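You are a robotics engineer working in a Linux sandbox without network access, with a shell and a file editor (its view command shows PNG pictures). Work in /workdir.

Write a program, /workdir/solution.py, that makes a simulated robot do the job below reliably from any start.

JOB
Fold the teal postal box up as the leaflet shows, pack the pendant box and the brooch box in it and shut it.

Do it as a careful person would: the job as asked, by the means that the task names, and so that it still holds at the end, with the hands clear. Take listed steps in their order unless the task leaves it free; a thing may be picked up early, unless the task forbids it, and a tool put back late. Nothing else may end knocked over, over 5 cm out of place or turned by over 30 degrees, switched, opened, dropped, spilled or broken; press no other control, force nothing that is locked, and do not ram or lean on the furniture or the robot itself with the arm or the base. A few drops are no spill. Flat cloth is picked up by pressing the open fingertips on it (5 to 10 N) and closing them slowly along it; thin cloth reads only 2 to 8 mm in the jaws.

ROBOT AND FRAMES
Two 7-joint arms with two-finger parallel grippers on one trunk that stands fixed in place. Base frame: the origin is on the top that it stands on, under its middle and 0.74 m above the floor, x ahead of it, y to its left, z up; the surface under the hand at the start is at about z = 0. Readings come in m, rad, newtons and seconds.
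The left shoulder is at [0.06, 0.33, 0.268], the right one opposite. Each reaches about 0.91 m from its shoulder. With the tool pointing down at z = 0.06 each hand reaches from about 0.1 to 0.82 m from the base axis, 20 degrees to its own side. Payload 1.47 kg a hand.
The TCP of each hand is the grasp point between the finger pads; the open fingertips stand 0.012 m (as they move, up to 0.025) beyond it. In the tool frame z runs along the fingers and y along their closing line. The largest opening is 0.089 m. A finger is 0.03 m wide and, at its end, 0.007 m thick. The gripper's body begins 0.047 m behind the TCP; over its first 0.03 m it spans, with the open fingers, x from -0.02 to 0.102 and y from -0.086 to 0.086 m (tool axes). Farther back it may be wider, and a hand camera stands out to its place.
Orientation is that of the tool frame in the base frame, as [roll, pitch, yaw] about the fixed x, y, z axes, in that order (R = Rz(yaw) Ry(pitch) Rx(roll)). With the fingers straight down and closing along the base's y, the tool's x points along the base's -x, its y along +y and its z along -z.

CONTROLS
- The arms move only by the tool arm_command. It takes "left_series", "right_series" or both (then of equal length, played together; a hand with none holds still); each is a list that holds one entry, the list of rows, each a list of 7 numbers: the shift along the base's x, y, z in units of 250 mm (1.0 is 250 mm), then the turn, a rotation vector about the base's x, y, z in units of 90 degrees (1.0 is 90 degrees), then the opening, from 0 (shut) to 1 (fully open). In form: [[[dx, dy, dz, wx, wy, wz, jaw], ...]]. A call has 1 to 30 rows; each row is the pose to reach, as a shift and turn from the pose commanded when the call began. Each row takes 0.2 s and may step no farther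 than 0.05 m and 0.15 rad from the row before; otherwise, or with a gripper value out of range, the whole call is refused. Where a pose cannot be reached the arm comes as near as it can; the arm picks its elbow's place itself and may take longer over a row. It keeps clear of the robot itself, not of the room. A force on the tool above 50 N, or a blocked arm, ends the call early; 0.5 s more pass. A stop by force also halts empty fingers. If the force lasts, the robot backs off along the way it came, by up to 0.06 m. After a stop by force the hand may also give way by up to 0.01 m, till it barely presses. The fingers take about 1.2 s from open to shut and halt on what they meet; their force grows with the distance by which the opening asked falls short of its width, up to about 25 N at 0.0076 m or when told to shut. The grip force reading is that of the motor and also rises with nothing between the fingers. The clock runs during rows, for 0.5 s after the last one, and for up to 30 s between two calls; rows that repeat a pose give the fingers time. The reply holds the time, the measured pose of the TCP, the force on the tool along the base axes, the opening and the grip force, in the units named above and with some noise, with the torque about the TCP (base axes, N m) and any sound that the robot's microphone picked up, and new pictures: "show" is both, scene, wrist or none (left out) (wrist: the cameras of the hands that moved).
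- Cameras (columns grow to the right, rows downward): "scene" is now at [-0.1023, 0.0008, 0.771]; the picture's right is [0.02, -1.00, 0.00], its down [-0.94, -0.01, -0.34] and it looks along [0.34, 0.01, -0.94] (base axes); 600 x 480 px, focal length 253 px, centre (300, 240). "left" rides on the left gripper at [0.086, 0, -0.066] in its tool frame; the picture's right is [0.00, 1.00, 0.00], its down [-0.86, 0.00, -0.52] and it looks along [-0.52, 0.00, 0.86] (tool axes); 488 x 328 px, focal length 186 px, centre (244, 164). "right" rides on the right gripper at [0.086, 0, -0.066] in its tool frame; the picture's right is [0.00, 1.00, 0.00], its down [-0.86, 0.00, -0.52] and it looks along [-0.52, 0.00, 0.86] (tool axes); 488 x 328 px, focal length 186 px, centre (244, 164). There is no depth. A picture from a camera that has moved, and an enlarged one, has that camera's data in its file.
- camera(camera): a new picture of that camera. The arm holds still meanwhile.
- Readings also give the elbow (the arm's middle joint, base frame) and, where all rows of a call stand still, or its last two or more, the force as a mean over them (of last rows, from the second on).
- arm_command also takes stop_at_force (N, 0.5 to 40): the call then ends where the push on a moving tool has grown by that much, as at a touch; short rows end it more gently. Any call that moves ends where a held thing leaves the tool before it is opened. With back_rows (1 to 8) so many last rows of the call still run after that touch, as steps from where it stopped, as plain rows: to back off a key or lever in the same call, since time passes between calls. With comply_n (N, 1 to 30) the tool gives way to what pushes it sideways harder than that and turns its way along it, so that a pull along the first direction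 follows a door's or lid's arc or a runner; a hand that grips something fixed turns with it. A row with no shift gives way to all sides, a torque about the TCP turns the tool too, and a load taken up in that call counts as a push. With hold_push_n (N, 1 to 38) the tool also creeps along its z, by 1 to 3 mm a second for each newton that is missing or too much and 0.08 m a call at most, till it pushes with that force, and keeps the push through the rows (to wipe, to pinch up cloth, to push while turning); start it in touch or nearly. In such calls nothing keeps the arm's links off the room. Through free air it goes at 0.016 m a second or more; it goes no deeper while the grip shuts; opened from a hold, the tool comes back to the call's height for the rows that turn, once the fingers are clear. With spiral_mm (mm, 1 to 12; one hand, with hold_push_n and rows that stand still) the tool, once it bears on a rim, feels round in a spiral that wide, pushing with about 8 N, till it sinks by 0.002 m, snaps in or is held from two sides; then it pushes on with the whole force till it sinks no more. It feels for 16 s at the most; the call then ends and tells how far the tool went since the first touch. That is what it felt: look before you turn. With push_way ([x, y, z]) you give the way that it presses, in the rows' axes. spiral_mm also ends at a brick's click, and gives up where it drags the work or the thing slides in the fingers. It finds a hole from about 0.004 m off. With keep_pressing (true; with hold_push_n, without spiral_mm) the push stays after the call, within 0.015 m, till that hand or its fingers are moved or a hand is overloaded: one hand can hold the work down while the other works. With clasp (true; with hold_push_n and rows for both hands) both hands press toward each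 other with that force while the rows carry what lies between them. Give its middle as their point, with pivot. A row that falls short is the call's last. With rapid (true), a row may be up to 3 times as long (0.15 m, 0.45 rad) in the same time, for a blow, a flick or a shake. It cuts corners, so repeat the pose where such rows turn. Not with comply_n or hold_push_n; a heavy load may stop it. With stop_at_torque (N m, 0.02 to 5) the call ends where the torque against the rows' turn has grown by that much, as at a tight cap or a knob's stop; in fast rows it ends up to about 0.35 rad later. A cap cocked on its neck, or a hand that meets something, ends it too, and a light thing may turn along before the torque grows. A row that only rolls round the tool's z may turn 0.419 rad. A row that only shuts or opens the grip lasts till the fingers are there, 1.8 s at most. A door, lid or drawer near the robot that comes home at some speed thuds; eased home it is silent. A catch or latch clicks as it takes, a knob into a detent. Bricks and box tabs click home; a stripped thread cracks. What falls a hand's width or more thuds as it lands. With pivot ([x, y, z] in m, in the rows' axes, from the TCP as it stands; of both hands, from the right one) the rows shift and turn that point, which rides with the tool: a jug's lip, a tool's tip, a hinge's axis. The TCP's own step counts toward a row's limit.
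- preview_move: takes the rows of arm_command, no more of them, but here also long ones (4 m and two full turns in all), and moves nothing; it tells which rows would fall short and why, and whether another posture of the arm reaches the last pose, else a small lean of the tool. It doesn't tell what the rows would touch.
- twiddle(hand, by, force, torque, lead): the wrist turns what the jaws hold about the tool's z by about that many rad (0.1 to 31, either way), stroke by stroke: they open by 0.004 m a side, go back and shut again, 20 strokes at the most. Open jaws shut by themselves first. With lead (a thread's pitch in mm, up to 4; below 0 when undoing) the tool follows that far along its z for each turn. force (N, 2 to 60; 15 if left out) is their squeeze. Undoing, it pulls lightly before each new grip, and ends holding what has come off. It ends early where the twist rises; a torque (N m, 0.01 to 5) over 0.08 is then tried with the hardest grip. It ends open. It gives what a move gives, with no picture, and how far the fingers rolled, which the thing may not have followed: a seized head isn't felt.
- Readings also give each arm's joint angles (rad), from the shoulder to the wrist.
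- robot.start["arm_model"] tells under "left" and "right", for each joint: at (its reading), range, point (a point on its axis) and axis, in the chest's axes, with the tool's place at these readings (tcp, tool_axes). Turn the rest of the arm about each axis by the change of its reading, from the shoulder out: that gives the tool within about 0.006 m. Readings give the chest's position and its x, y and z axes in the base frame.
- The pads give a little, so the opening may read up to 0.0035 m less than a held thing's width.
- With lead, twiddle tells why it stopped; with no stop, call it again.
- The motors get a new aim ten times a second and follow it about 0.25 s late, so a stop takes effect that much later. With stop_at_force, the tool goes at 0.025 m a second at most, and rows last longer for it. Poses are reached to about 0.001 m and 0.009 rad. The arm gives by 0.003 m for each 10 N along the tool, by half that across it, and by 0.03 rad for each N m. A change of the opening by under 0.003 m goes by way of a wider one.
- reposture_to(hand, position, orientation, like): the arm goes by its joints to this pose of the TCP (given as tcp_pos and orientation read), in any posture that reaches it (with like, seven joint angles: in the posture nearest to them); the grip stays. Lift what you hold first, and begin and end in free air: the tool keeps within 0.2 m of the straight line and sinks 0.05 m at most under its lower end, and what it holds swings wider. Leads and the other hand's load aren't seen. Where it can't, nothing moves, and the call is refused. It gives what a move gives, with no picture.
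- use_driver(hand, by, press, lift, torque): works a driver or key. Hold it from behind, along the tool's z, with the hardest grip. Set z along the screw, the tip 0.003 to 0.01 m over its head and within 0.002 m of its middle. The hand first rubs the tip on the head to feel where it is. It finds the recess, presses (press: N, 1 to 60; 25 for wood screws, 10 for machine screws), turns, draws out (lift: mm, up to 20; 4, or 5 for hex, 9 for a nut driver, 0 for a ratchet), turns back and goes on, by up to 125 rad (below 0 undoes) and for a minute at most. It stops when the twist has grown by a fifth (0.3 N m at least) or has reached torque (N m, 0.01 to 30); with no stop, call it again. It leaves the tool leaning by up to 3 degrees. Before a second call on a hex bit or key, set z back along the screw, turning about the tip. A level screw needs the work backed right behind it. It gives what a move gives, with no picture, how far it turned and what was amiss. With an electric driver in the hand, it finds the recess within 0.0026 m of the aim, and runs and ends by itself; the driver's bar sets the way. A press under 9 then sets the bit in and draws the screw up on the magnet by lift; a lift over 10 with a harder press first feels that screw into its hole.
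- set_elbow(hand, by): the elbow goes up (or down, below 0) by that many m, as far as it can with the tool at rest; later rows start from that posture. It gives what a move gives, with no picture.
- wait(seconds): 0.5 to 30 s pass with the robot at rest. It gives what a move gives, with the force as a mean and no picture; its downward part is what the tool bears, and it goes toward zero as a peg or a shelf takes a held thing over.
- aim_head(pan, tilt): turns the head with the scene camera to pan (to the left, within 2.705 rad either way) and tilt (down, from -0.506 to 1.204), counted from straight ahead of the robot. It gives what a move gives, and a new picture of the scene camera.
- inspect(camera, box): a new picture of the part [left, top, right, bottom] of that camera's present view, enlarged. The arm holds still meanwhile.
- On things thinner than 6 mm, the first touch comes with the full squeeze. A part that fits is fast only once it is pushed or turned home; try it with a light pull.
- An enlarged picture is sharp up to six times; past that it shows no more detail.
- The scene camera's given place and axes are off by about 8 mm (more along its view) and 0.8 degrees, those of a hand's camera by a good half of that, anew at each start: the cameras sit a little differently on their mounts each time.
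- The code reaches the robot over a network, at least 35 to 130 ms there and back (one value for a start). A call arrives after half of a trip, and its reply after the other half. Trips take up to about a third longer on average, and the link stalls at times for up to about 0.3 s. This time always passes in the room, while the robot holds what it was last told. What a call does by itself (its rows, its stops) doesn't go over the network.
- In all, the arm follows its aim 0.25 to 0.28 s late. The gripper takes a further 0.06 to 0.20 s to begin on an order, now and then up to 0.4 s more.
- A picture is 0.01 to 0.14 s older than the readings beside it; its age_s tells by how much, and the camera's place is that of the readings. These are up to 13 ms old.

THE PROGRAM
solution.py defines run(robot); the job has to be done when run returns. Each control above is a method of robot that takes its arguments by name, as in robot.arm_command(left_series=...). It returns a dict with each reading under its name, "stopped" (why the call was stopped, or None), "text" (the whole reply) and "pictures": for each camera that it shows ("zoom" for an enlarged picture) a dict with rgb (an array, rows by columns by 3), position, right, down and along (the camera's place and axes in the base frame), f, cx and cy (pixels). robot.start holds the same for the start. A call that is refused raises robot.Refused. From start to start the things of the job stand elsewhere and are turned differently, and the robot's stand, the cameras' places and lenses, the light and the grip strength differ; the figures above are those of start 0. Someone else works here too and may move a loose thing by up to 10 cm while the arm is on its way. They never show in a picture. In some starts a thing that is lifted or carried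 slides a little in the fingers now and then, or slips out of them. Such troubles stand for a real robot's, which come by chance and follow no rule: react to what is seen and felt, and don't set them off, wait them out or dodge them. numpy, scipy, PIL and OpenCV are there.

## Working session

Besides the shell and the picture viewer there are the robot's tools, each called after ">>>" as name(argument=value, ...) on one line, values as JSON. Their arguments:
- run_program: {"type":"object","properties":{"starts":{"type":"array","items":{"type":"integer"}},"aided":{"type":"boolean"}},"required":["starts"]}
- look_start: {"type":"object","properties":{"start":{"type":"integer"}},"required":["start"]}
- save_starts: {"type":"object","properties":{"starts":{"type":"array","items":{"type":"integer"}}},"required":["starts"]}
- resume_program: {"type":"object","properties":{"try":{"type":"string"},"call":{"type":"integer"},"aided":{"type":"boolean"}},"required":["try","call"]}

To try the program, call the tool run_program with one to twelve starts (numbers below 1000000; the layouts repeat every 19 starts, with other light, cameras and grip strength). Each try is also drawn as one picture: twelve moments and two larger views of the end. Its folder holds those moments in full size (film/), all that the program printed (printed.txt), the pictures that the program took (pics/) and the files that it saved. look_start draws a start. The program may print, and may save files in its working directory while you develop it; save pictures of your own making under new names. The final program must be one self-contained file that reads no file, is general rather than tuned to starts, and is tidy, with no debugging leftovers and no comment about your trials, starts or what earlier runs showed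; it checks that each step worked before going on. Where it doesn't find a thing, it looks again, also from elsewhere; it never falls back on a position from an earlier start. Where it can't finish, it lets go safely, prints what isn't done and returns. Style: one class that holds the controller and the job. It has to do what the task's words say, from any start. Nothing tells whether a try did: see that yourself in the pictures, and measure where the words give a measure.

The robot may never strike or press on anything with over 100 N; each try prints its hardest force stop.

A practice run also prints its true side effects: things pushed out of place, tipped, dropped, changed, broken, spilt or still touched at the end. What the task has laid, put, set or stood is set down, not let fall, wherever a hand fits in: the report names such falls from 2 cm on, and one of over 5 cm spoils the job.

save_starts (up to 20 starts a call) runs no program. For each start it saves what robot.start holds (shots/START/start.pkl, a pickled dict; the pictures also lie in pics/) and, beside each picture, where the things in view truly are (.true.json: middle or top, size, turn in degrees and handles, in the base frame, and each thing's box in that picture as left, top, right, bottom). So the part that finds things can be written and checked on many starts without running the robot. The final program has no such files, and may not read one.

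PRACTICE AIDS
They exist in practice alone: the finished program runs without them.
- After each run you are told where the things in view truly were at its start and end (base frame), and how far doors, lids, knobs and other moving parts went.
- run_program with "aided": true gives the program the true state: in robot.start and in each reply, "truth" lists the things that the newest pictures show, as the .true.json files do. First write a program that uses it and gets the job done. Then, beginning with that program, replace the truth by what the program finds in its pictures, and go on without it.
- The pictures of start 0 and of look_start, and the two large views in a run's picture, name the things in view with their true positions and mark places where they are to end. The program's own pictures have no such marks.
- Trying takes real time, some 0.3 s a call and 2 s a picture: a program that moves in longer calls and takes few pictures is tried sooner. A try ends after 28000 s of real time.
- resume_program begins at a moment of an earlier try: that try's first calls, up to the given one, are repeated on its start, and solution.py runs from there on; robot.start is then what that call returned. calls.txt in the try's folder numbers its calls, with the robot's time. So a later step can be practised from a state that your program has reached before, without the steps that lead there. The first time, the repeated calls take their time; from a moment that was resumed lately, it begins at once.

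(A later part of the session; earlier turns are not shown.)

>>> run_program(starts=[56,58,60,61,62,63,66,68,70,74,76,78], aided=true)

```text
start 56: the program ran to its end; ended at 1356 s after 767 calls; force stops 0; side effects: none; picture: runs/088_start56/film.png
truly, at the start (base frame, m): teal postal box middle [0.188, -0.045, 0.002], turned 101.0 degrees; pendant box middle [0.24, -0.261, 0.009], turned -153.0 degrees; teal postal box inside top [0.186, -0.045, 0.003], turned 101.0 degrees; brooch box middle [0.301, 0.28, 0.009], turned 22.0 degrees; teal postal box left front ear middle [0.297, -0.135, 0.002], turned to -0.0 degrees (shut 90.0, open 0.0); teal postal box right front ear middle [0.255, 0.079, 0.002], turned to -0.0 degrees (shut 90.0, open 0.0); teal postal box inner wall middle [0.324, -0.018, 0.002], turned to -0.0 degrees (shut 90.0, open 0.0); teal postal box left side middle [0.209, -0.152, 0.002], turned to 0.0 degrees (shut 90.0, open 0.0); teal postal box wall top middle [0.299, -0.023, 0.002], turned to -0.0 degrees (shut 90.0, open 0.0); teal postal box front wall middle [0.273, -0.028, 0.002], turned to -0.0 degrees (shut 90.0, open 0.0); teal postal box right side middle [0.167, 0.062, 0.002], turned to 0.0 degrees (shut 90.0, open 0.0); teal postal box left back ear middle [0.125, -0.169, 0.002], turned to 0.0 degrees (shut 90.0, open 0.0)
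truly, at the end (base frame, m): teal postal box middle [0.321, -0.064, 0.002], turned 1.0 degrees; teal postal box inside top [0.321, -0.062, 0.003], turned 1.0 degrees; teal postal box wall top middle [0.322, -0.125, 0.047], turned to 84.7 degrees (shut 90.0, open 0.0); teal postal box front wall middle [0.322, -0.128, 0.024], turned to 89.4 degrees (shut 90.0, open 0.0); teal postal box inner wall middle [0.322, -0.121, 0.025], turned to 94.3 degrees (shut 90.0, open 0.0); teal postal box lid flap middle [0.321, -0.117, 0.025], turned to 85.4 degrees (shut 90.0, open 0.0); teal postal box lid middle [0.32, -0.057, 0.045], turned to 94.2 degrees (shut 90.0, open 0.0); teal postal box right lid wing middle [0.401, -0.058, 0.028], turned to 94.8 degrees (shut 90.0, open 0.0); teal postal box left lid wing middle [0.24, -0.06, 0.028], turned to 94.3 degrees (shut 90.0, open 0.0); teal postal box right side middle [0.407, -0.063, 0.024], turned to 89.6 degrees (shut 90.0, open 0.0); teal postal box left side middle [0.234, -0.065, 0.024], turned to 89.5 degrees (shut 90.0, open 0.0); teal postal box back wall middle [0.32, 0.001, 0.024], turned to 87.3 degrees (shut 90.0, open 0.0); teal postal box right back ear middle [0.381, -0.002, 0.024], turned to 89.4 degrees (shut 90.0, open 0.0)
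truly, parts that move: teal postal box left front ear turns from 90 (shut) to 0 (open) degrees: -0 at the start, -8.4 to 157.8 on the way, 89.6 at the end; teal postal box right front ear turns from 90 (shut) to 0 (open) degrees: -0 at the start, -7.6 to 157.4 on the way, 89.6 at the end; teal postal box inner wall turns from 90 (shut) to 0 (open) degrees: -0 at the start, -0 to 108.4 on the way, 94.3 at the end; teal postal box left side turns from 90 (shut) to 0 (open) degrees: 0 at the start, 0 to 138.5 on the way, 89.5 at the end; teal postal box wall top turns from 90 (shut) to 0 (open) degrees: -0 at the start, -0 to 98.7 on the way, 84.7 at the end; teal postal box front wall turns from 90 (shut) to 0 (open) degrees: -0 at the start, -0 to 90.7 on the way, 89.4 at the end; teal postal box right side turns from 90 (shut) to 0 (open) degrees: 0 at the start, 0 to 138.1 on the way, 89.6 at the end; teal postal box left back ear turns from 90 (shut) to 0 (open) degrees: 0 at the start, -8.4 to 165.2 on the way, 89.4 at the end
  setback: the fingers closed to 0 mm, not to 50 mm
   STOP 367 stopped in row 6 (right hand): the force on the tool changed by as muc [-3.2, 4.2, 27.1] [1.0, -1.2, 0.4]
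  setback: the right hand was stopped: stopped in row 6 (right hand): the force on the tool changed by as much as was asked; the commanded pose now lies on the row's line, as far along as the tool got
The postal box is folded, packed and shut.

start 58: the program ran to its end; ended at 1078 s after 635 calls; force stops 0; side effects: none; picture: runs/088_start58/film.png
truly, at the start (base frame, m): teal postal box middle [0.222, 0.034, 0.002], turned 86.0 degrees; pendant box middle [0.046, -0.183, 0.009], turned -55.0 degrees; teal postal box inside top [0.22, 0.034, 0.003], turned 86.0 degrees; brooch box middle [0.26, 0.249, 0.009], turned 34.0 degrees; teal postal box inner wall middle [0.36, 0.024, 0.002], turned to -0.0 degrees (shut 90.0, open 0.0); teal postal box left front ear middle [0.304, -0.081, 0.002], turned to -0.0 degrees (shut 90.0, open 0.0); teal postal box wall top middle [0.334, 0.026, 0.002], turned to -0.0 degrees (shut 90.0, open 0.0); teal postal box right front ear middle [0.318, 0.137, 0.002], turned to -0.0 degrees (shut 90.0, open 0.0); teal postal box front wall middle [0.308, 0.028, 0.002], turned to -0.0 degrees (shut 90.0, open 0.0); teal postal box right side middle [0.229, 0.143, 0.002], turned to 0.0 degrees (shut 90.0, open 0.0); teal postal box left side middle [0.214, -0.075, 0.002], turned to 0.0 degrees (shut 90.0, open 0.0); teal postal box right back ear middle [0.143, 0.148, 0.002], turned to 0.0 degrees (shut 90.0, open 0.0); teal postal box left back ear middle [0.129, -0.069, 0.002], turned to 0.0 degrees (shut 90.0, open 0.0); teal postal box back wall middle [0.135, 0.04, 0.002], turned to -0.0 degrees (shut 90.0, open 0.0)
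truly, at the end (base frame, m): teal postal box middle [0.325, 0.109, 0.002], turned 175.0 degrees; teal postal box inside top [0.325, 0.107, 0.003], turned 175.0 degrees; teal postal box wall top middle [0.331, 0.17, 0.047], turned to 83.3 degrees (shut 90.0, open 0.0); teal postal box front wall middle [0.331, 0.173, 0.024], turned to 89.4 degrees (shut 90.0, open 0.0); teal postal box inner wall middle [0.33, 0.166, 0.025], turned to 95.7 degrees (shut 90.0, open 0.0); teal postal box lid middle [0.325, 0.102, 0.045], turned to 94.5 degrees (shut 90.0, open 0.0); teal postal box left lid wing middle [0.406, 0.097, 0.028], turned to 93.7 degrees (shut 90.0, open 0.0); teal postal box back wall middle [0.32, 0.044, 0.024], turned to 87.3 degrees (shut 90.0, open 0.0); teal postal box left side middle [0.412, 0.101, 0.024], turned to 89.5 degrees (shut 90.0, open 0.0); teal postal box right side middle [0.239, 0.116, 0.024], turned to 89.7 degrees (shut 90.0, open 0.0)
truly, parts that move: teal postal box inner wall turns from 90 (shut) to 0 (open) degrees: -0 at the start, -0 to 108.8 on the way, 95.7 at the end; teal postal box left front ear turns from 90 (shut) to 0 (open) degrees: -0 at the start, -9 to 159.5 on the way, 89.6 at the end; teal postal box wall top turns from 90 (shut) to 0 (open) degrees: -0 at the start, -0 to 97.7 on the way, 83.3 at the end; teal postal box right front ear turns from 90 (shut) to 0 (open) degrees: -0 at the start, -9.2 to 160.4 on the way, 89.6 at the end; teal postal box front wall turns from 90 (shut) to 0 (open) degrees: -0 at the start, -0 to 90.6 on the way, 89.4 at the end; teal postal box right side turns from 90 (shut) to 0 (open) degrees: 0 at the start, 0 to 138.8 on the way, 89.7 at the end; teal postal box left side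 turns from 90 (shut) to 0 (open) degrees: 0 at the start, 0 to 138.7 on the way, 89.5 at the end; teal postal box right back ear turns from 90 (shut) to 0 (open) degrees: 0 at the start, -9.2 to 167.3 on the way, 89.4 at the end
The postal box is folded, packed and shut.

start 60: the program ran to its end; ended at 1270 s after 726 calls; force stops 0; side effects: none; picture: runs/088_start60/film.png
truly, at the start (base frame, m): teal postal box middle [0.236, 0.256, 0.002], turned -149.0 degrees; pendant box middle [0.47, 0.318, 0.009], turned 102.0 degrees; teal postal box inside top [0.236, 0.255, 0.003], turned -149.0 degrees; brooch box middle [0.077, 0.084, 0.009], turned 82.0 degrees; postal box leaflet middle [0.498, -0.056, 0.133], turned -149.0 degrees; teal postal box left front ear middle [0.284, 0.388, 0.002], turned to -0.0 degrees (shut 90.0, open 0.0); teal postal box left side middle [0.33, 0.312, 0.002], turned to 0.0 degrees (shut 90.0, open 0.0); teal postal box lid flap middle [0.36, 0.045, 0.002], turned to 0.0 degrees (shut 90.0, open 0.0); teal postal box lid middle [0.321, 0.111, 0.002], turned to -0.0 degrees (shut 90.0, open 0.0); teal postal box left back ear middle [0.373, 0.237, 0.002], turned to 0.0 degrees (shut 90.0, open 0.0); teal postal box left lid wing middle [0.407, 0.159, 0.002], turned to 0.0 degrees (shut 90.0, open 0.0); teal postal box front wall middle [0.191, 0.331, 0.002], turned to -0.0 degrees (shut 90.0, open 0.0); teal postal box right lid wing middle [0.238, 0.059, 0.002], turned to 0.0 degrees (shut 90.0, open 0.0); teal postal box wall top middle [0.178, 0.353, 0.002], turned to -0.0 degrees (shut 90.0, open 0.0); teal postal box inner wall middle [0.165, 0.375, 0.002], turned to -0.0 degrees (shut 90.0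, open 0.0); teal postal box back wall middle [0.28, 0.181, 0.002], turned to -0.0 degrees (shut 90.0, open 0.0)
truly, at the end (base frame, m): teal postal box middle [0.36, 0.204, 0.002], turned 130.0 degrees; teal postal box wall top middle [0.407, 0.242, 0.047], turned to 82.0 degrees (shut 90.0, open 0.0); teal postal box lid middle [0.355, 0.199, 0.045], turned to 94.1 degrees (shut 90.0, open 0.0); teal postal box right side middle [0.305, 0.27, 0.024], turned to 89.7 degrees (shut 90.0, open 0.0); teal postal box lid flap middle [0.401, 0.237, 0.026], turned to 85.5 degrees (shut 90.0, open 0.0); teal postal box inner wall middle [0.405, 0.24, 0.025], turned to 97.0 degrees (shut 90.0, open 0.0); teal postal box front wall middle [0.41, 0.245, 0.024], turned to 89.4 degrees (shut 90.0, open 0.0); teal postal box back wall middle [0.31, 0.162, 0.024], turned to 87.3 degrees (shut 90.0, open 0.0); teal postal box left back ear middle [0.353, 0.117, 0.024], turned to 89.4 degrees (shut 90.0, open 0.0); teal postal box left side middle [0.416, 0.137, 0.024], turned to 89.4 degrees (shut 90.0, open 0.0); postal box leaflet middle [0.498, -0.056, 0.133], turned -149.0 degrees
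truly, parts that move: teal postal box left front ear turns from 90 (shut) to 0 (open) degrees: -0 at the start, -6.7 to 161.5 on the way, 89.6 at the end; teal postal box left side turns from 90 (shut) to 0 (open) degrees: 0 at the start, 0 to 137.7 on the way, 89.4 at the end; teal postal box lid flap turns from 90 (shut) to 0 (open) degrees: 0 at the start, 0 to 97.7 on the way, 85.5 at the end; teal postal box lid turns from 90 (shut) to 0 (open) degrees: -0 at the start, -0.3 to 94.1 on the way, 94.1 at the end; teal postal box left back ear turns from 90 (shut) to 0 (open) degrees: 0 at the start, -6.7 to 166.8 on the way, 89.4 at the end; teal postal box left lid wing turns from 90 (shut) to 0 (open) degrees: 0 at the start, 0 to 170.6 on the way, 94.6 at the end; teal postal box front wall turns from 90 (shut) to 0 (open) degrees: -0 at the start, -0 to 90.6 on the way, 89.4 at the end; teal postal box right lid wing turns from 90 (shut) to 0 (open) degrees: 0 at the start, 0 to 169.8 on the way, 94.2 at the end
  setback: no hand can take the brooch box where it is to go
  setback: no hand can take the brooch box where it is to go
The postal box is folded, packed and shut.

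start 61: the program ran to its end; ended at 1357 s after 729 calls; force stops 0; side effects: none; picture: runs/088_start61/film.png
truly, at the start (base frame, m): teal postal box middle [0.184, -0.001, 0.002], turned 81.0 degrees; pendant box middle [0.2, -0.292, 0.009], turned 168.0 degrees; teal postal box inside top [0.182, -0.001, 0.003], turned 81.0 degrees; brooch box middle [0.102, 0.219, 0.009], turned 59.0 degrees; teal postal box right front ear middle [0.29, 0.092, 0.002], turned to -0.0 degrees (shut 90.0, open 0.0); teal postal box inner wall middle [0.32, -0.023, 0.002], turned to -0.0 degrees (shut 90.0, open 0.0); teal postal box wall top middle [0.295, -0.019, 0.002], turned to -0.0 degrees (shut 90.0, open 0.0); teal postal box left front ear middle [0.254, -0.123, 0.002], turned to -0.0 degrees (shut 90.0, open 0.0); teal postal box front wall middle [0.27, -0.015, 0.002], turned to -0.0 degrees (shut 90.0, open 0.0); teal postal box right side middle [0.202, 0.107, 0.002], turned to 0.0 degrees (shut 90.0, open 0.0); teal postal box left side middle [0.166, -0.109, 0.002], turned to 0.0 degrees (shut 90.0, open 0.0); teal postal box left back ear middle [0.081, -0.094, 0.002], turned to 0.0 degrees (shut 90.0, open 0.0); teal postal box right back ear middle [0.117, 0.121, 0.002], turned to 0.0 degrees (shut 90.0, open 0.0); teal postal box back wall middle [0.098, 0.013, 0.002], turned to -0.0 degrees (shut 90.0, open 0.0)
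truly, at the end (base frame, m): teal postal box middle [0.266, 0.207, 0.002], turned 164.0 degrees; teal postal box inside top [0.266, 0.205, 0.003], turned 164.0 degrees; teal postal box wall top middle [0.283, 0.265, 0.047], turned to 83.5 degrees (shut 90.0, open 0.0); teal postal box lid middle [0.265, 0.2, 0.045], turned to 94.1 degrees (shut 90.0, open 0.0); teal postal box inner wall middle [0.282, 0.262, 0.025], turned to 95.5 degrees (shut 90.0, open 0.0); teal postal box front wall middle [0.284, 0.269, 0.024], turned to 89.4 degrees (shut 90.0, open 0.0); teal postal box left side middle [0.35, 0.183, 0.024], turned to 89.5 degrees (shut 90.0, open 0.0); teal postal box right side middle [0.183, 0.23, 0.024], turned to 89.4 degrees (shut 90.0, open 0.0); teal postal box back wall middle [0.249, 0.144, 0.024], turned to 87.3 degrees (shut 90.0, open 0.0)
truly, parts that move: teal postal box right front ear turns from 90 (shut) to 0 (open) degrees: -0 at the start, -6.9 to 161 on the way, 89.6 at the end; teal postal box inner wall turns from 90 (shut) to 0 (open) degrees: -0 at the start, -0 to 108.8 on the way, 95.5 at the end; teal postal box wall top turns from 90 (shut) to 0 (open) degrees: -0 at the start, -0 to 98.3 on the way, 83.5 at the end; teal postal box left front ear turns from 90 (shut) to 0 (open) degrees: -0 at the start, -6.1 to 159.1 on the way, 89.6 at the end; teal postal box front wall turns from 90 (shut) to 0 (open) degrees: -0 at the start, -0 to 90.6 on the way, 89.4 at the end; teal postal box right side turns from 90 (shut) to 0 (open) degrees: 0 at the start, 0 to 137.8 on the way, 89.4 at the end; teal postal box left side turns from 90 (shut) to 0 (open) degrees: 0 at the start, 0 to 137.4 on the way, 89.5 at the end; teal postal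 box left back ear turns from 90 (shut) to 0 (open) degrees: 0 at the start, -6.1 to 168.3 on the way, 89.4 at the end
The postal box is folded, packed and shut.

start 62: the program ran to its end; ended at 1291 s after 722 calls; force stops 0; side effects: none; picture: runs/088_start62/film.png
truly, at the start (base frame, m): teal postal box middle [0.14, 0.089, 0.002], turned -80.0 degrees; pendant box middle [0.26, 0.307, 0.009], turned -58.0 degrees; teal postal box inside top [0.142, 0.089, 0.003], turned -80.0 degrees; brooch box middle [0.054, -0.207, 0.009], turned 90.0 degrees; postal box leaflet middle [0.537, 0.116, 0.133], turned -83.0 degrees; teal postal box lid flap middle [0.382, 0.131, 0.002], turned to 0.0 degrees (shut 90.0, open 0.0); teal postal box right lid wing middle [0.326, 0.021, 0.002], turned to 0.0 degrees (shut 90.0, open 0.0); teal postal box lid middle [0.306, 0.118, 0.002], turned to -0.0 degrees (shut 90.0, open 0.0); teal postal box right back ear middle [0.244, -0.003, 0.002], turned to 0.0 degrees (shut 90.0, open 0.0); teal postal box back wall middle [0.226, 0.104, 0.002], turned to -0.0 degrees (shut 90.0, open 0.0); teal postal box left lid wing middle [0.292, 0.216, 0.002], turned to 0.0 degrees (shut 90.0, open 0.0); teal postal box right side middle [0.159, -0.018, 0.002], turned to 0.0 degrees (shut 90.0, open 0.0); teal postal box left back ear middle [0.207, 0.211, 0.002], turned to 0.0 degrees (shut 90.0, open 0.0)
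truly, at the end (base frame, m): teal postal box inside top [0.331, -0.12, 0.003], turned 38.0 degrees; teal postal box wall top middle [0.369, -0.17, 0.047], turned to 83.8 degrees (shut 90.0, open 0.0); teal postal box front wall middle [0.371, -0.172, 0.024], turned to 89.4 degrees (shut 90.0, open 0.0); teal postal box inner wall middle [0.367, -0.167, 0.025], turned to 95.2 degrees (shut 90.0, open 0.0); teal postal box lid middle [0.327, -0.116, 0.045], turned to 94.3 degrees (shut 90.0, open 0.0); teal postal box lid flap middle [0.364, -0.163, 0.025], turned to 85.3 degrees (shut 90.0, open 0.0); teal postal box left side middle [0.263, -0.175, 0.024], turned to 89.5 degrees (shut 90.0, open 0.0); postal box leaflet middle [0.537, 0.116, 0.133], turned -83.0 degrees; teal postal box back wall middle [0.291, -0.07, 0.024], turned to 87.3 degrees (shut 90.0, open 0.0); teal postal box right lid wing middle [0.392, -0.068, 0.028], turned to 95.3 degrees (shut 90.0, open 0.0); teal postal box right side middle [0.4, -0.068, 0.024], turned to 89.7 degrees (shut 90.0, open 0.0)
truly, parts that move: teal postal box lid flap turns from 90 (shut) to 0 (open) degrees: 0 at the start, 0 to 96.3 on the way, 85.3 at the end; teal postal box right lid wing turns from 90 (shut) to 0 (open) degrees: 0 at the start, 0 to 170.9 on the way, 95.3 at the end; teal postal box lid turns from 90 (shut) to 0 (open) degrees: -0 at the start, -0.2 to 94.3 on the way, 94.3 at the end; teal postal box right back ear turns from 90 (shut) to 0 (open) degrees: 0 at the start, -6.7 to 166.3 on the way, 89.4 at the end; teal postal box back wall turns from 90 (shut) to 0 (open) degrees: -0 at the start, -0.2 to 90.7 on the way, 87.3 at the end; teal postal box left lid wing turns from 90 (shut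) to 0 (open) degrees: 0 at the start, 0 to 170.6 on the way, 94.7 at the end; teal postal box right side turns from 90 (shut) to 0 (open) degrees: 0 at the start, 0 to 137.7 on the way, 89.7 at the end; teal postal box left back ear turns from 90 (shut) to 0 (open) degrees: 0 at the start, -5.3 to 168.1 on the way, 89.4 at the end
   STOP 229 out of reach, approached as far as the arm can: row 5 (row 5: the arm  [-4.2, 4.5, 19.2] [-0.1, 0.5, 0.4]
   ! 229 right hand out of reach, approached as far as the arm can: row 5 (row 5: the arm would meet the other arm; short by 0.00
  setback: the right hand was stopped: out of reach, approached as far as the arm can: row 5 (row 5: the arm would meet the other arm; short by 0.007 m and 0.0 rad)
  setback: the left arm was stopped: off its way
   STOP 259 out of reach, approached as far as the arm can: row 5 (row 5: the arm  [-3.9, 2.0, 16.6] [-0.3, 0.0, -0.6]
   ! 259 right hand out of reach, approached as far as the arm can: row 5 (row 5: the arm would meet the other arm; short by 0.01
  setback: the right hand was stopped: out of reach, approached as far as the arm can: row 5 (row 5: the arm would meet the other arm; short by 0.015 m and 0.0 rad)
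  setback: the left arm was stopped: stopped (left hand): the held thing left the tool; the commanded pose is now the measured one
The postal box is folded, packed and shut.

start 63: the program ran to its end; ended at 1464 s after 825 calls; force stops 0; side effects: none; picture: runs/088_start63/film.png
truly, at the start (base frame, m): teal postal box middle [0.257, 0.312, 0.002], turned -145.0 degrees; pendant box middle [0.481, 0.516, 0.009], turned 93.0 degrees; teal postal box inside top [0.258, 0.311, 0.003], turned -145.0 degrees; brooch box middle [0.203, 0.004, 0.009], turned 125.0 degrees; postal box leaflet middle [0.499, 0.026, 0.133], turned -144.0 degrees; teal postal box lid flap middle [0.398, 0.112, 0.002], turned to 0.0 degrees (shut 90.0, open 0.0); teal postal box lid middle [0.354, 0.175, 0.002], turned to -0.0 degrees (shut 90.0, open 0.0); teal postal box left lid wing middle [0.436, 0.229, 0.002], turned to 0.0 degrees (shut 90.0, open 0.0); teal postal box right lid wing middle [0.275, 0.116, 0.002], turned to 0.0 degrees (shut 90.0, open 0.0); teal postal box back wall middle [0.307, 0.241, 0.002], turned to -0.0 degrees (shut 90.0, open 0.0); teal postal box left back ear middle [0.396, 0.304, 0.002], turned to 0.0 degrees (shut 90.0, open 0.0); teal postal box left front ear middle [0.295, 0.448, 0.002], turned to -0.0 degrees (shut 90.0, open 0.0); teal postal box right back ear middle [0.218, 0.179, 0.002], turned to 0.0 degrees (shut 90.0, open 0.0); teal postal box left side middle [0.347, 0.375, 0.002], turned to 0.0 degrees (shut 90.0, open 0.0); teal postal box wall top middle [0.192, 0.404, 0.002], turned to -0.0 degrees (shut 90.0, open 0.0); teal postal box inner wall middle [0.178, 0.425, 0.002], turned to -0.0 degrees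 (shut 90.0, open 0.0)
truly, at the end (base frame, m): teal postal box inside top [0.305, 0.285, 0.003], turned 39.0 degrees; teal postal box wall top middle [0.344, 0.236, 0.047], turned to 81.7 degrees (shut 90.0, open 0.0); teal postal box front wall middle [0.346, 0.234, 0.024], turned to 89.4 degrees (shut 90.0, open 0.0); teal postal box inner wall middle [0.342, 0.239, 0.025], turned to 97.4 degrees (shut 90.0, open 0.0); teal postal box lid middle [0.301, 0.29, 0.044], turned to 94.9 degrees (shut 90.0, open 0.0); teal postal box left side middle [0.238, 0.23, 0.024], turned to 89.6 degrees (shut 90.0, open 0.0); teal postal box right lid wing middle [0.366, 0.338, 0.027], turned to 94.9 degrees (shut 90.0, open 0.0); teal postal box right side middle [0.373, 0.338, 0.024], turned to 89.6 degrees (shut 90.0, open 0.0); teal postal box back wall middle [0.265, 0.335, 0.024], turned to 87.4 degrees (shut 90.0, open 0.0); postal box leaflet middle [0.499, 0.026, 0.133], turned -144.0 degrees
truly, parts that move: teal postal box lid flap turns from 90 (shut) to 0 (open) degrees: 0 at the start, 0 to 98.1 on the way, 84.7 at the end; teal postal box lid turns from 90 (shut) to 0 (open) degrees: -0 at the start, -0.2 to 95 on the way, 94.9 at the end; teal postal box left lid wing turns from 90 (shut) to 0 (open) degrees: 0 at the start, 0 to 170.8 on the way, 94.6 at the end; teal postal box right lid wing turns from 90 (shut) to 0 (open) degrees: 0 at the start, 0 to 171.4 on the way, 94.9 at the end; teal postal box back wall turns from 90 (shut) to 0 (open) degrees: -0 at the start, -0.2 to 90.5 on the way, 87.4 at the end; teal postal box left back ear turns from 90 (shut) to 0 (open) degrees: 0 at the start, -5.2 to 163.6 on the way, 89.4 at the end; teal postal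 box left front ear turns from 90 (shut) to 0 (open) degrees: -0 at the start, -5.2 to 159.2 on the way, 89.6 at the end; teal postal box right back ear turns from 90 (shut) to 0 (open) degrees: 0 at the start, -3 to 169.6 on the way, 89.4 at the end
   STOP 806 stopped in row 8 (left hand): the force on the tool changed by as much [1.2, -2.4, 1.2] [-0.3, -4.1, 19.5]
The postal box is folded, packed and shut.

start 66: the program ran to its end; ended at 1370 s after 732 calls; force stops 0; side effects: none; picture: runs/088_start66/film.png
truly, at the start (base frame, m): teal postal box middle [0.099, 0.164, 0.002], turned -114.0 degrees; pendant box middle [0.216, 0.43, 0.009], turned -101.0 degrees; teal postal box inside top [0.101, 0.163, 0.003], turned -114.0 degrees; brooch box middle [0.092, -0.136, 0.009], turned 133.0 degrees; postal box leaflet middle [0.5, 0.141, 0.133], turned -83.0 degrees; teal postal box lid flap middle [0.323, 0.064, 0.002], turned to 0.0 degrees (shut 90.0, open 0.0); teal postal box lid middle [0.253, 0.095, 0.002], turned to -0.0 degrees (shut 90.0, open 0.0); teal postal box left lid wing middle [0.295, 0.184, 0.002], turned to 0.0 degrees (shut 90.0, open 0.0); teal postal box right lid wing middle [0.215, 0.004, 0.002], turned to 0.0 degrees (shut 90.0, open 0.0); teal postal box back wall middle [0.178, 0.128, 0.002], turned to -0.0 degrees (shut 90.0, open 0.0); teal postal box left back ear middle [0.222, 0.228, 0.002], turned to 0.0 degrees (shut 90.0, open 0.0); teal postal box right back ear middle [0.133, 0.029, 0.002], turned to 0.0 degrees (shut 90.0, open 0.0); teal postal box left side middle [0.144, 0.263, 0.002], turned to 0.0 degrees (shut 90.0, open 0.0)
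truly, at the end (base frame, m): teal postal box middle [0.357, -0.169, 0.002], turned -125.0 degrees; teal postal box inside top [0.358, -0.17, 0.003], turned -125.0 degrees; teal postal box lid middle [0.363, -0.174, 0.044], turned to 94.6 degrees (shut 90.0, open 0.0); teal postal box right side middle [0.307, -0.24, 0.024], turned to 89.6 degrees (shut 90.0, open 0.0); teal postal box wall top middle [0.307, -0.134, 0.047], turned to 82.0 degrees (shut 90.0, open 0.0); teal postal box back wall middle [0.41, -0.207, 0.024], turned to 87.3 degrees (shut 90.0, open 0.0); postal box leaflet middle [0.5, 0.141, 0.133], turned -83.0 degrees; teal postal box inner wall middle [0.31, -0.136, 0.025], turned to 97.0 degrees (shut 90.0, open 0.0); teal postal box front wall middle [0.304, -0.132, 0.024], turned to 89.4 degrees (shut 90.0, open 0.0); teal postal box left side middle [0.407, -0.099, 0.024], turned to 89.6 degrees (shut 90.0, open 0.0)
truly, parts that move: teal postal box lid flap turns from 90 (shut) to 0 (open) degrees: 0 at the start, 0 to 98.2 on the way, 85 at the end; teal postal box lid turns from 90 (shut) to 0 (open) degrees: -0 at the start, -0.2 to 94.7 on the way, 94.6 at the end; teal postal box left lid wing turns from 90 (shut) to 0 (open) degrees: 0 at the start, 0 to 170.7 on the way, 94.7 at the end; teal postal box right lid wing turns from 90 (shut) to 0 (open) degrees: 0 at the start, 0 to 169.9 on the way, 94.3 at the end; teal postal box back wall turns from 90 (shut) to 0 (open) degrees: -0 at the start, -0.3 to 90.6 on the way, 87.3 at the end; teal postal box left back ear turns from 90 (shut) to 0 (open) degrees: 0 at the start, -6 to 166.6 on the way, 89.4 at the end; teal postal box right back ear turns from 90 (shut) to 0 (open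) degrees: 0 at the start, -5.1 to 166.7 on the way, 89.4 at the end; teal postal box left side turns from 90 (shut) to 0 (open) degrees: 0 at the start, 0 to 137.3 on the way, 89.6 at the end
   STOP 712 stopped in row 6 (right hand): the force on the tool changed by as muc [-2.1, 3.5, 20.4] [-2.4, -0.9, 3.1]
The postal box is folded, packed and shut.

start 68: the program ran to its end; ended at 1315 s after 750 calls; force stops 0; side effects: none; picture: runs/088_start68/film.png
truly, at the start (base frame, m): teal postal box middle [0.256, 0.156, 0.002], turned -14.0 degrees; pendant box middle [0.187, -0.265, 0.009], turned 161.0 degrees; teal postal box inside top [0.257, 0.158, 0.003], turned -14.0 degrees; brooch box middle [0.012, 0.202, 0.009], turned 109.0 degrees; teal postal box lid flap middle [0.318, 0.394, 0.002], turned to 0.0 degrees (shut 90.0, open 0.0); teal postal box right front ear middle [0.34, 0.043, 0.002], turned to -0.0 degrees (shut 90.0, open 0.0); teal postal box right side middle [0.362, 0.129, 0.002], turned to -0.0 degrees (shut 90.0, open 0.0); teal postal box right lid wing middle [0.395, 0.297, 0.002], turned to 0.0 degrees (shut 90.0, open 0.0); teal postal box lid middle [0.298, 0.319, 0.002], turned to -0.0 degrees (shut 90.0, open 0.0); teal postal box right back ear middle [0.383, 0.213, 0.002], turned to 0.0 degrees (shut 90.0, open 0.0); teal postal box wall top middle [0.228, 0.047, 0.002], turned to -0.0 degrees (shut 90.0, open 0.0); teal postal box front wall middle [0.235, 0.072, 0.002], turned to -0.0 degrees (shut 90.0, open 0.0); teal postal box inner wall middle [0.222, 0.022, 0.002], turned to -0.0 degrees (shut 90.0, open 0.0); teal postal box left lid wing middle [0.204, 0.346, 0.002], turned to 0.0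 degrees (shut 90.0, open 0.0); teal postal box back wall middle [0.278, 0.24, 0.002], turned to -0.0 degrees (shut 90.0, open 0.0)
truly, at the end (base frame, m): teal postal box inside top [0.259, 0.235, 0.003], turned 166.0 degrees; teal postal box wall top middle [0.275, 0.296, 0.047], turned to 82.6 degrees (shut 90.0, open 0.0); teal postal box lid middle [0.258, 0.23, 0.045], turned to 94.1 degrees (shut 90.0, open 0.0); teal postal box inner wall middle [0.274, 0.292, 0.025], turned to 96.4 degrees (shut 90.0, open 0.0); teal postal box front wall middle [0.276, 0.299, 0.024], turned to 89.4 degrees (shut 90.0, open 0.0); teal postal box left side middle [0.344, 0.215, 0.024], turned to 89.7 degrees (shut 90.0, open 0.0); teal postal box back wall middle [0.244, 0.174, 0.024], turned to 87.3 degrees (shut 90.0, open 0.0); teal postal box right lid wing middle [0.18, 0.253, 0.028], turned to 94.3 degrees (shut 90.0, open 0.0); teal postal box right side middle [0.176, 0.259, 0.024], turned to 89.4 degrees (shut 90.0, open 0.0)
truly, parts that move: teal postal box lid flap turns from 90 (shut) to 0 (open) degrees: 0 at the start, 0 to 97.9 on the way, 85.5 at the end; teal postal box right front ear turns from 90 (shut) to 0 (open) degrees: -0 at the start, -7.3 to 160.7 on the way, 89.6 at the end; teal postal box right side turns from 90 (shut) to 0 (open) degrees: -0 at the start, -0 to 138 on the way, 89.4 at the end; teal postal box right lid wing turns from 90 (shut) to 0 (open) degrees: 0 at the start, 0 to 170.4 on the way, 94.3 at the end; teal postal box lid turns from 90 (shut) to 0 (open) degrees: -0 at the start, -0.2 to 94.1 on the way, 94.1 at the end; teal postal box right back ear turns from 90 (shut) to 0 (open) degrees: 0 at the start, -7.3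 to 166.8 on the way, 89.4 at the end; teal postal box wall top turns from 90 (shut) to 0 (open) degrees: -0 at the start, -0 to 98.8 on the way, 82.6 at the end; teal postal box front wall turns from 90 (shut) to 0 (open) degrees: -0 at the start, -0 to 90.7 on the way, 89.4 at the end
  setback: the right hand was stopped: stopped in row 19 (right hand): the held thing left the tool; the commanded pose is now the measured one
The postal box is folded, packed and shut.

start 70: the program ran to its end; ended at 1127 s after 659 calls; force stops 0; side effects: none; picture: runs/088_start70/film.png
truly, at the start (base frame, m): teal postal box middle [0.193, -0.014, 0.002], turned 117.0 degrees; pendant box middle [0.266, -0.277, 0.009], turned 63.0 degrees; teal postal box inside top [0.192, -0.015, 0.003], turned 117.0 degrees; brooch box middle [0.085, 0.215, 0.009], turned -108.0 degrees; teal postal box inner wall middle [0.317, 0.048, 0.002], turned to -0.0 degrees (shut 90.0, open 0.0); teal postal box wall top middle [0.294, 0.036, 0.002], turned to -0.0 degrees (shut 90.0, open 0.0); teal postal box front wall middle [0.271, 0.025, 0.002], turned to -0.0 degrees (shut 90.0, open 0.0); teal postal box right front ear middle [0.224, 0.123, 0.002], turned to -0.0 degrees (shut 90.0, open 0.0); teal postal box left front ear middle [0.322, -0.072, 0.002], turned to -0.0 degrees (shut 90.0, open 0.0); teal postal box left side middle [0.242, -0.112, 0.002], turned to 0.0 degrees (shut 90.0, open 0.0); teal postal box right side middle [0.144, 0.083, 0.002], turned to 0.0 degrees (shut 90.0, open 0.0); teal postal box left back ear middle [0.165, -0.15, 0.002], turned to 0.0 degrees (shut 90.0, open 0.0); teal postal box back wall middle [0.116, -0.053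, 0.002], turned to -0.0 degrees (shut 90.0, open 0.0)
truly, at the end (base frame, m): teal postal box middle [0.291, 0.034, 0.002], turned 177.0 degrees; teal postal box inside top [0.291, 0.033, 0.003], turned 177.0 degrees; teal postal box wall top middle [0.294, 0.095, 0.047], turned to 83.3 degrees (shut 90.0, open 0.0); teal postal box front wall middle [0.294, 0.099, 0.024], turned to 89.4 degrees (shut 90.0, open 0.0); teal postal box inner wall middle [0.294, 0.092, 0.025], turned to 96.0 degrees (shut 90.0, open 0.0); teal postal box lid middle [0.291, 0.027, 0.044], turned to 94.7 degrees (shut 90.0, open 0.0); teal postal box back wall middle [0.288, -0.031, 0.024], turned to 87.3 degrees (shut 90.0, open 0.0); teal postal box left lid wing middle [0.372, 0.026, 0.028], turned to 93.7 degrees (shut 90.0, open 0.0); teal postal box left side middle [0.378, 0.031, 0.024], turned to 89.6 degrees (shut 90.0, open 0.0); teal postal box right side middle [0.205, 0.038, 0.024], turned to 89.6 degrees (shut 90.0, open 0.0)
truly, parts that move: teal postal box inner wall turns from 90 (shut) to 0 (open) degrees: -0 at the start, -0 to 108 on the way, 96 at the end; teal postal box wall top turns from 90 (shut) to 0 (open) degrees: -0 at the start, -0 to 109.9 on the way, 83.3 at the end; teal postal box front wall turns from 90 (shut) to 0 (open) degrees: -0 at the start, -0 to 90.6 on the way, 89.4 at the end; teal postal box right front ear turns from 90 (shut) to 0 (open) degrees: -0 at the start, -6.4 to 159.7 on the way, 89.6 at the end; teal postal box left front ear turns from 90 (shut) to 0 (open) degrees: -0 at the start, -6.5 to 159.5 on the way, 89.6 at the end; teal postal box left side turns from 90 (shut) to 0 (open) degrees: 0 at the start, 0 to 137.6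 on the way, 89.6 at the end; teal postal box right side turns from 90 (shut) to 0 (open) degrees: 0 at the start, 0 to 137.5 on the way, 89.6 at the end; teal postal box left back ear turns from 90 (shut) to 0 (open) degrees: 0 at the start, -6.5 to 169.3 on the way, 89.5 at the end
The postal box is folded, packed and shut.

start 74: the program ran to its end; ended at 1214 s after 734 calls; force stops 0; side effects: none; picture: runs/088_start74/film.png
truly, at the start (base frame, m): teal postal box middle [0.237, 0.085, 0.002], turned 86.0 degrees; pendant box middle [0.043, -0.206, 0.009], turned 168.0 degrees; teal postal box inside top [0.235, 0.085, 0.003], turned 86.0 degrees; brooch box middle [0.2, 0.361, 0.009], turned 67.0 degrees; teal postal box inner wall middle [0.375, 0.077, 0.002], turned to -0.0 degrees (shut 90.0, open 0.0); teal postal box wall top middle [0.349, 0.078, 0.002], turned to -0.0 degrees (shut 90.0, open 0.0); teal postal box left front ear middle [0.319, -0.029, 0.002], turned to -0.0 degrees (shut 90.0, open 0.0); teal postal box right front ear middle [0.333, 0.189, 0.002], turned to -0.0 degrees (shut 90.0, open 0.0); teal postal box front wall middle [0.323, 0.08, 0.002], turned to -0.0 degrees (shut 90.0, open 0.0); teal postal box right side middle [0.244, 0.194, 0.002], turned to 0.0 degrees (shut 90.0, open 0.0); teal postal box right back ear middle [0.158, 0.199, 0.002], turned to 0.0 degrees (shut 90.0, open 0.0); teal postal box left side middle [0.23, -0.024, 0.002], turned to 0.0 degrees (shut 90.0, open 0.0); teal postal box back wall middle [0.15, 0.091, 0.002], turned to -0.0 degrees (shut 90.0, open 0.0)
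truly, at the end (base frame, m): teal postal box middle [0.291, 0.22, 0.002], turned 176.0 degrees; teal postal box inside top [0.291, 0.218, 0.003], turned 176.0 degrees; teal postal box wall top middle [0.295, 0.281, 0.047], turned to 82.3 degrees (shut 90.0, open 0.0); teal postal box lid middle [0.291, 0.213, 0.045], turned to 94.5 degrees (shut 90.0, open 0.0); teal postal box inner wall middle [0.295, 0.277, 0.025], turned to 96.7 degrees (shut 90.0, open 0.0); teal postal box front wall middle [0.295, 0.284, 0.024], turned to 89.4 degrees (shut 90.0, open 0.0); teal postal box left lid wing middle [0.371, 0.21, 0.028], turned to 95.4 degrees (shut 90.0, open 0.0); teal postal box left side middle [0.377, 0.215, 0.024], turned to 89.7 degrees (shut 90.0, open 0.0); teal postal box back wall middle [0.287, 0.155, 0.024], turned to 87.3 degrees (shut 90.0, open 0.0); teal postal box right side middle [0.205, 0.225, 0.024], turned to 89.5 degrees (shut 90.0, open 0.0)
truly, parts that move: teal postal box inner wall turns from 90 (shut) to 0 (open) degrees: -0 at the start, -1.6 to 108.9 on the way, 96.7 at the end; teal postal box wall top turns from 90 (shut) to 0 (open) degrees: -0 at the start, -0 to 98.6 on the way, 82.3 at the end; teal postal box left front ear turns from 90 (shut) to 0 (open) degrees: -0 at the start, -6.3 to 160.9 on the way, 89.6 at the end; teal postal box right front ear turns from 90 (shut) to 0 (open) degrees: -0 at the start, -7.4 to 161.9 on the way, 89.6 at the end; teal postal box front wall turns from 90 (shut) to 0 (open) degrees: -0 at the start, -0.1 to 90.6 on the way, 89.4 at the end; teal postal box right side turns from 90 (shut) to 0 (open) degrees: 0 at the start, 0 to 138 on the way, 89.5 at the end; teal postal box right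 back ear turns from 90 (shut) to 0 (open) degrees: 0 at the start, -7.4 to 167.7 on the way, 89.4 at the end; teal postal box left side turns from 90 (shut) to 0 (open) degrees: 0 at the start, 0 to 137.5 on the way, 89.7 at the end
  setback: the fingers closed to 0 mm, not to 52 mm
   STOP 349 stopped in row 4 (left hand): the force on the tool changed by as much [0.3, -0.2, -0.8] [1.1, 0.0, 2.5]
  setback: the left hand was stopped: stopped in row 4 (left hand): the force on the tool changed by as much as was asked; the commanded pose now lies on the row's line, as far along as the tool got
The postal box is folded, packed and shut.

start 76: the program ran to its end; ended at 1253 s after 722 calls; force stops 0; side effects: none; picture: runs/088_start76/film.png
truly, at the start (base frame, m): teal postal box middle [0.156, -0.037, 0.002], turned -78.0 degrees; pendant box middle [0.247, 0.327, 0.009], turned -158.0 degrees; teal postal box inside top [0.158, -0.037, 0.003], turned -78.0 degrees; brooch box middle [0.206, -0.262, 0.009], turned -75.0 degrees; teal postal box right lid wing middle [0.345, -0.097, 0.002], turned to 0.0 degrees (shut 90.0, open 0.0); postal box leaflet middle [0.544, 0.011, 0.133], turned -98.0 degrees; teal postal box right back ear middle [0.264, -0.125, 0.002], turned to 0.0 degrees (shut 90.0, open 0.0); teal postal box left lid wing middle [0.302, 0.096, 0.002], turned to 0.0 degrees (shut 90.0, open 0.0); teal postal box lid flap middle [0.396, 0.016, 0.002], turned to 0.0 degrees (shut 90.0, open 0.0); teal postal box left back ear middle [0.217, 0.088, 0.002], turned to 0.0 degrees (shut 90.0, open 0.0); teal postal box lid middle [0.321, -0.001, 0.002], turned to -0.0 degrees (shut 90.0, open 0.0); teal postal box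 right side middle [0.18, -0.144, 0.002], turned to 0.0 degrees (shut 90.0, open 0.0); teal postal box back wall middle [0.241, -0.019, 0.002], turned to -0.0 degrees (shut 90.0, open 0.0); teal postal box left side middle [0.133, 0.069, 0.002], turned to 0.0 degrees (shut 90.0, open 0.0); teal postal box right front ear middle [0.093, -0.163, 0.002], turned to -0.0 degrees (shut 90.0, open 0.0)
truly, at the end (base frame, m): teal postal box inside top [0.246, -0.238, 0.003], turned 10.0 degrees; teal postal box wall top middle [0.256, -0.3, 0.047], turned to 82.4 degrees (shut 90.0, open 0.0); teal postal box lid middle [0.245, -0.234, 0.043], turned to 94.6 degrees (shut 90.0, open 0.0); teal postal box right lid wing middle [0.325, -0.222, 0.027], turned to 93.5 degrees (shut 90.0, open 0.0); teal postal box right side middle [0.331, -0.225, 0.024], turned to 89.8 degrees (shut 90.0, open 0.0); teal postal box inner wall middle [0.256, -0.296, 0.025], turned to 96.6 degrees (shut 90.0, open 0.0); teal postal box front wall middle [0.257, -0.303, 0.024], turned to 89.4 degrees (shut 90.0, open 0.0); teal postal box lid flap middle [0.255, -0.292, 0.022], turned to 85.2 degrees (shut 90.0, open 0.0); teal postal box back wall middle [0.235, -0.176, 0.024], turned to 88.6 degrees (shut 90.0, open 0.0); teal postal box left side middle [0.161, -0.254, 0.024], turned to 89.6 degrees (shut 90.0, open 0.0); postal box leaflet middle [0.544, 0.011, 0.133], turned -98.0 degrees
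truly, parts that move: teal postal box right lid wing turns from 90 (shut) to 0 (open) degrees: 0 at the start, 0 to 170.1 on the way, 93.5 at the end; teal postal box right back ear turns from 90 (shut) to 0 (open) degrees: 0 at the start, -9 to 166.4 on the way, 89.5 at the end; teal postal box left lid wing turns from 90 (shut) to 0 (open) degrees: 0 at the start, 0 to 170.3 on the way, 92.8 at the end; teal postal box lid flap turns from 90 (shut) to 0 (open) degrees: 0 at the start, 0 to 107.6 on the way, 85.2 at the end; teal postal box left back ear turns from 90 (shut) to 0 (open) degrees: 0 at the start, -8 to 167.9 on the way, 89.5 at the end; teal postal box lid turns from 90 (shut) to 0 (open) degrees: -0 at the start, -0.1 to 94.6 on the way, 94.6 at the end; teal postal box right side turns from 90 (shut) to 0 (open) degrees: 0 at the start, 0 to 138.8 on the way, 89.8 at the end; teal postal box back wall turns from 90 (shut) to 0 (open) degrees: -0 at the start, -0.3 to 90.6 on the way, 88.6 at the end
   STOP 703 stopped in row 16 (left hand): the force on the tool changed by as muc [0.4, 0.3, 3.5] [-1.0, -2.1, 21.5]
The postal box is folded, packed and shut.

start 78: the program ran to its end; ended at 1228 s after 700 calls; force stops 0; side effects: none; picture: runs/088_start78/film.png
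truly, at the start (base frame, m): teal postal box middle [0.146, 0.003, 0.002], turned -87.0 degrees; pendant box middle [0.139, 0.24, 0.009], turned -75.0 degrees; teal postal box inside top [0.147, 0.003, 0.003], turned -87.0 degrees; brooch box middle [0.175, -0.277, 0.009], turned 39.0 degrees; teal postal box left lid wing middle [0.311, 0.11, 0.002], turned to 0.0 degrees (shut 90.0, open 0.0); postal box leaflet middle [0.547, -0.033, 0.133], turned -76.0 degrees; teal postal box lid flap middle [0.391, 0.016, 0.002], turned to 0.0 degrees (shut 90.0, open 0.0); teal postal box lid middle [0.314, 0.012, 0.002], turned to -0.0 degrees (shut 90.0, open 0.0); teal postal box left back ear middle [0.226, 0.116, 0.002], turned to 0.0 degrees (shut 90.0, open 0.0); teal postal box back wall middle [0.232, 0.008, 0.002], turned to -0.0 degrees (shut 90.0, open 0.0); teal postal box right lid wing middle [0.321, -0.087, 0.002], turned to 0.0 degrees (shut 90.0, open 0.0); teal postal box left side middle [0.14, 0.112, 0.002], turned to 0.0 degrees (shut 90.0, open 0.0); teal postal box right back ear middle [0.237, -0.101, 0.002], turned to 0.0 degrees (shut 90.0, open 0.0)
truly, at the end (base frame, m): teal postal box inside top [0.337, -0.185, 0.003], turned 25.0 degrees; teal postal box wall top middle [0.364, -0.242, 0.047], turned to 82.5 degrees (shut 90.0, open 0.0); teal postal box lid middle [0.335, -0.18, 0.045], turned to 94.3 degrees (shut 90.0, open 0.0); teal postal box inner wall middle [0.362, -0.238, 0.025], turned to 96.5 degrees (shut 90.0, open 0.0); teal postal box front wall middle [0.365, -0.245, 0.024], turned to 89.4 degrees (shut 90.0, open 0.0); teal postal box lid flap middle [0.36, -0.234, 0.025], turned to 85.3 degrees (shut 90.0, open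 0.0); teal postal box left side middle [0.259, -0.224, 0.024], turned to 89.5 degrees (shut 90.0, open 0.0); teal postal box right lid wing middle [0.409, -0.148, 0.028], turned to 93.8 degrees (shut 90.0, open 0.0); teal postal box back wall middle [0.31, -0.128, 0.024], turned to 87.3 degrees (shut 90.0, open 0.0); teal postal box right side middle [0.416, -0.15, 0.024], turned to 89.7 degrees (shut 90.0, open 0.0); postal box leaflet middle [0.547, -0.033, 0.133], turned -76.0 degrees
truly, parts that move: teal postal box left lid wing turns from 90 (shut) to 0 (open) degrees: 0 at the start, 0 to 171.4 on the way, 94.2 at the end; teal postal box lid flap turns from 90 (shut) to 0 (open) degrees: 0 at the start, 0 to 97.6 on the way, 85.3 at the end; teal postal box lid turns from 90 (shut) to 0 (open) degrees: -0 at the start, -1.1 to 94.3 on the way, 94.3 at the end; teal postal box left back ear turns from 90 (shut) to 0 (open) degrees: 0 at the start, -6.6 to 165.3 on the way, 89.4 at the end; teal postal box back wall turns from 90 (shut) to 0 (open) degrees: -0 at the start, -0.3 to 90.6 on the way, 87.3 at the end; teal postal box right lid wing turns from 90 (shut) to 0 (open) degrees: 0 at the start, 0 to 169.3 on the way, 93.8 at the end; teal postal box left side turns from 90 (shut) to 0 (open) degrees: 0 at the start, 0 to 137.6 on the way, 89.5 at the end; teal postal box right back ear turns from 90 (shut) to 0 (open) degrees: 0 at the start, -4.4 to 167.3 on the way, 89.4 at the end
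The postal box is folded, packed and shut.
```

```bash
cd /workdir; for r in runs/088_*; do echo == $r; grep -E "LEAFLET|tight|setback|rss|Trace" $r/log.txt | cut -c1-130 | head -10; done
```

```text
== runs/088_start56
  setback: the fingers closed to 0 mm, not to 50 mm
  setback: the right hand was stopped: stopped in row 6 (right hand): the force on the tool changed by as much as was asked; the c
   LEAFLET 537 [-189.  -41.   98.] est err [-1.   5.1] 0.9
rss 245
== runs/088_start58
   LEAFLET 49 [-192.   30.   95.] est err [-1.2  5.5] 0.3
rss 240
== runs/088_start60
   LEAFLET 2 [ 498.  -56. -149.] est err [8.4 7.9] 0.2
  setback: no hand can take the brooch box where it is to go
  setback: no hand can take the brooch box where it is to go
  setback: no hand can take the brooch box where it is to go
  setback: no hand can take the brooch box where it is to go
rss 273
== runs/088_start61
   tight 2 right -13 9 [ 356.4 -161.9  307.8]
   tight 3 right -13 9 [ 356.4 -161.9  307.8]
   tight 4 right -7 9 [ 346.6 -229.5  324.8]
   LEAFLET 172 [-238.    1.   86.] est err [-1.8  2.1] 1.3
rss 335
== runs/088_start62
   LEAFLET 2 [537. 116. -83.] est err [ 5.1 -2.2] 0.6
  setback: the right hand was stopped: out of reach, approached as far as the arm can: row 5 (row 5: the arm would meet the other 
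  setback: the left arm was stopped: off its way
  setback: the right hand was stopped: out of reach, approached as far as the arm can: row 5 (row 5: the arm would meet the other 
  setback: the left arm was stopped: stopped (left hand): the held thing left the tool; the commanded pose is now the measured one
rss 273
== runs/088_start63
   LEAFLET 2 [ 499.   26. -144.] est err [ 6.4 10.5] 1.0
   tight 460 right 0 4 [346.1  60.4 172. ]
rss 262
== runs/088_start66
   LEAFLET 2 [500. 141. -83.] est err [7.1 3.3] 0.6
rss 322
== runs/088_start68
  setback: the right hand was stopped: stopped in row 19 (right hand): the held thing left the tool; the commanded pose is now the
   LEAFLET 308 [-262.   38.   98.] est err [-0.7  2.5] 0.0
rss 277
== runs/088_start70
   tight 2 right -21 9 [ 421.3 -191.5  288.8]
   tight 3 right -21 9 [ 421.3 -191.5  288.8]
   LEAFLET 59 [-177.  -66.   93.] est err [4.7 3.7] 0.6
rss 270
== runs/088_start74
   LEAFLET 42 [-204.   70.   92.] est err [1.9 4.8] 0.7
  setback: the fingers closed to 0 mm, not to 52 mm
  setback: the left hand was stopped: stopped in row 4 (left hand): the force on the tool changed by as much as was asked; the com
rss 240
== runs/088_start76
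   LEAFLET 2 [544.  11. -98.] est err [12.6  1.5] 0.4
rss 297
== runs/088_start78
   LEAFLET 2 [547. -33. -76.] est err [5.  1.7] 1.7
rss 275
```

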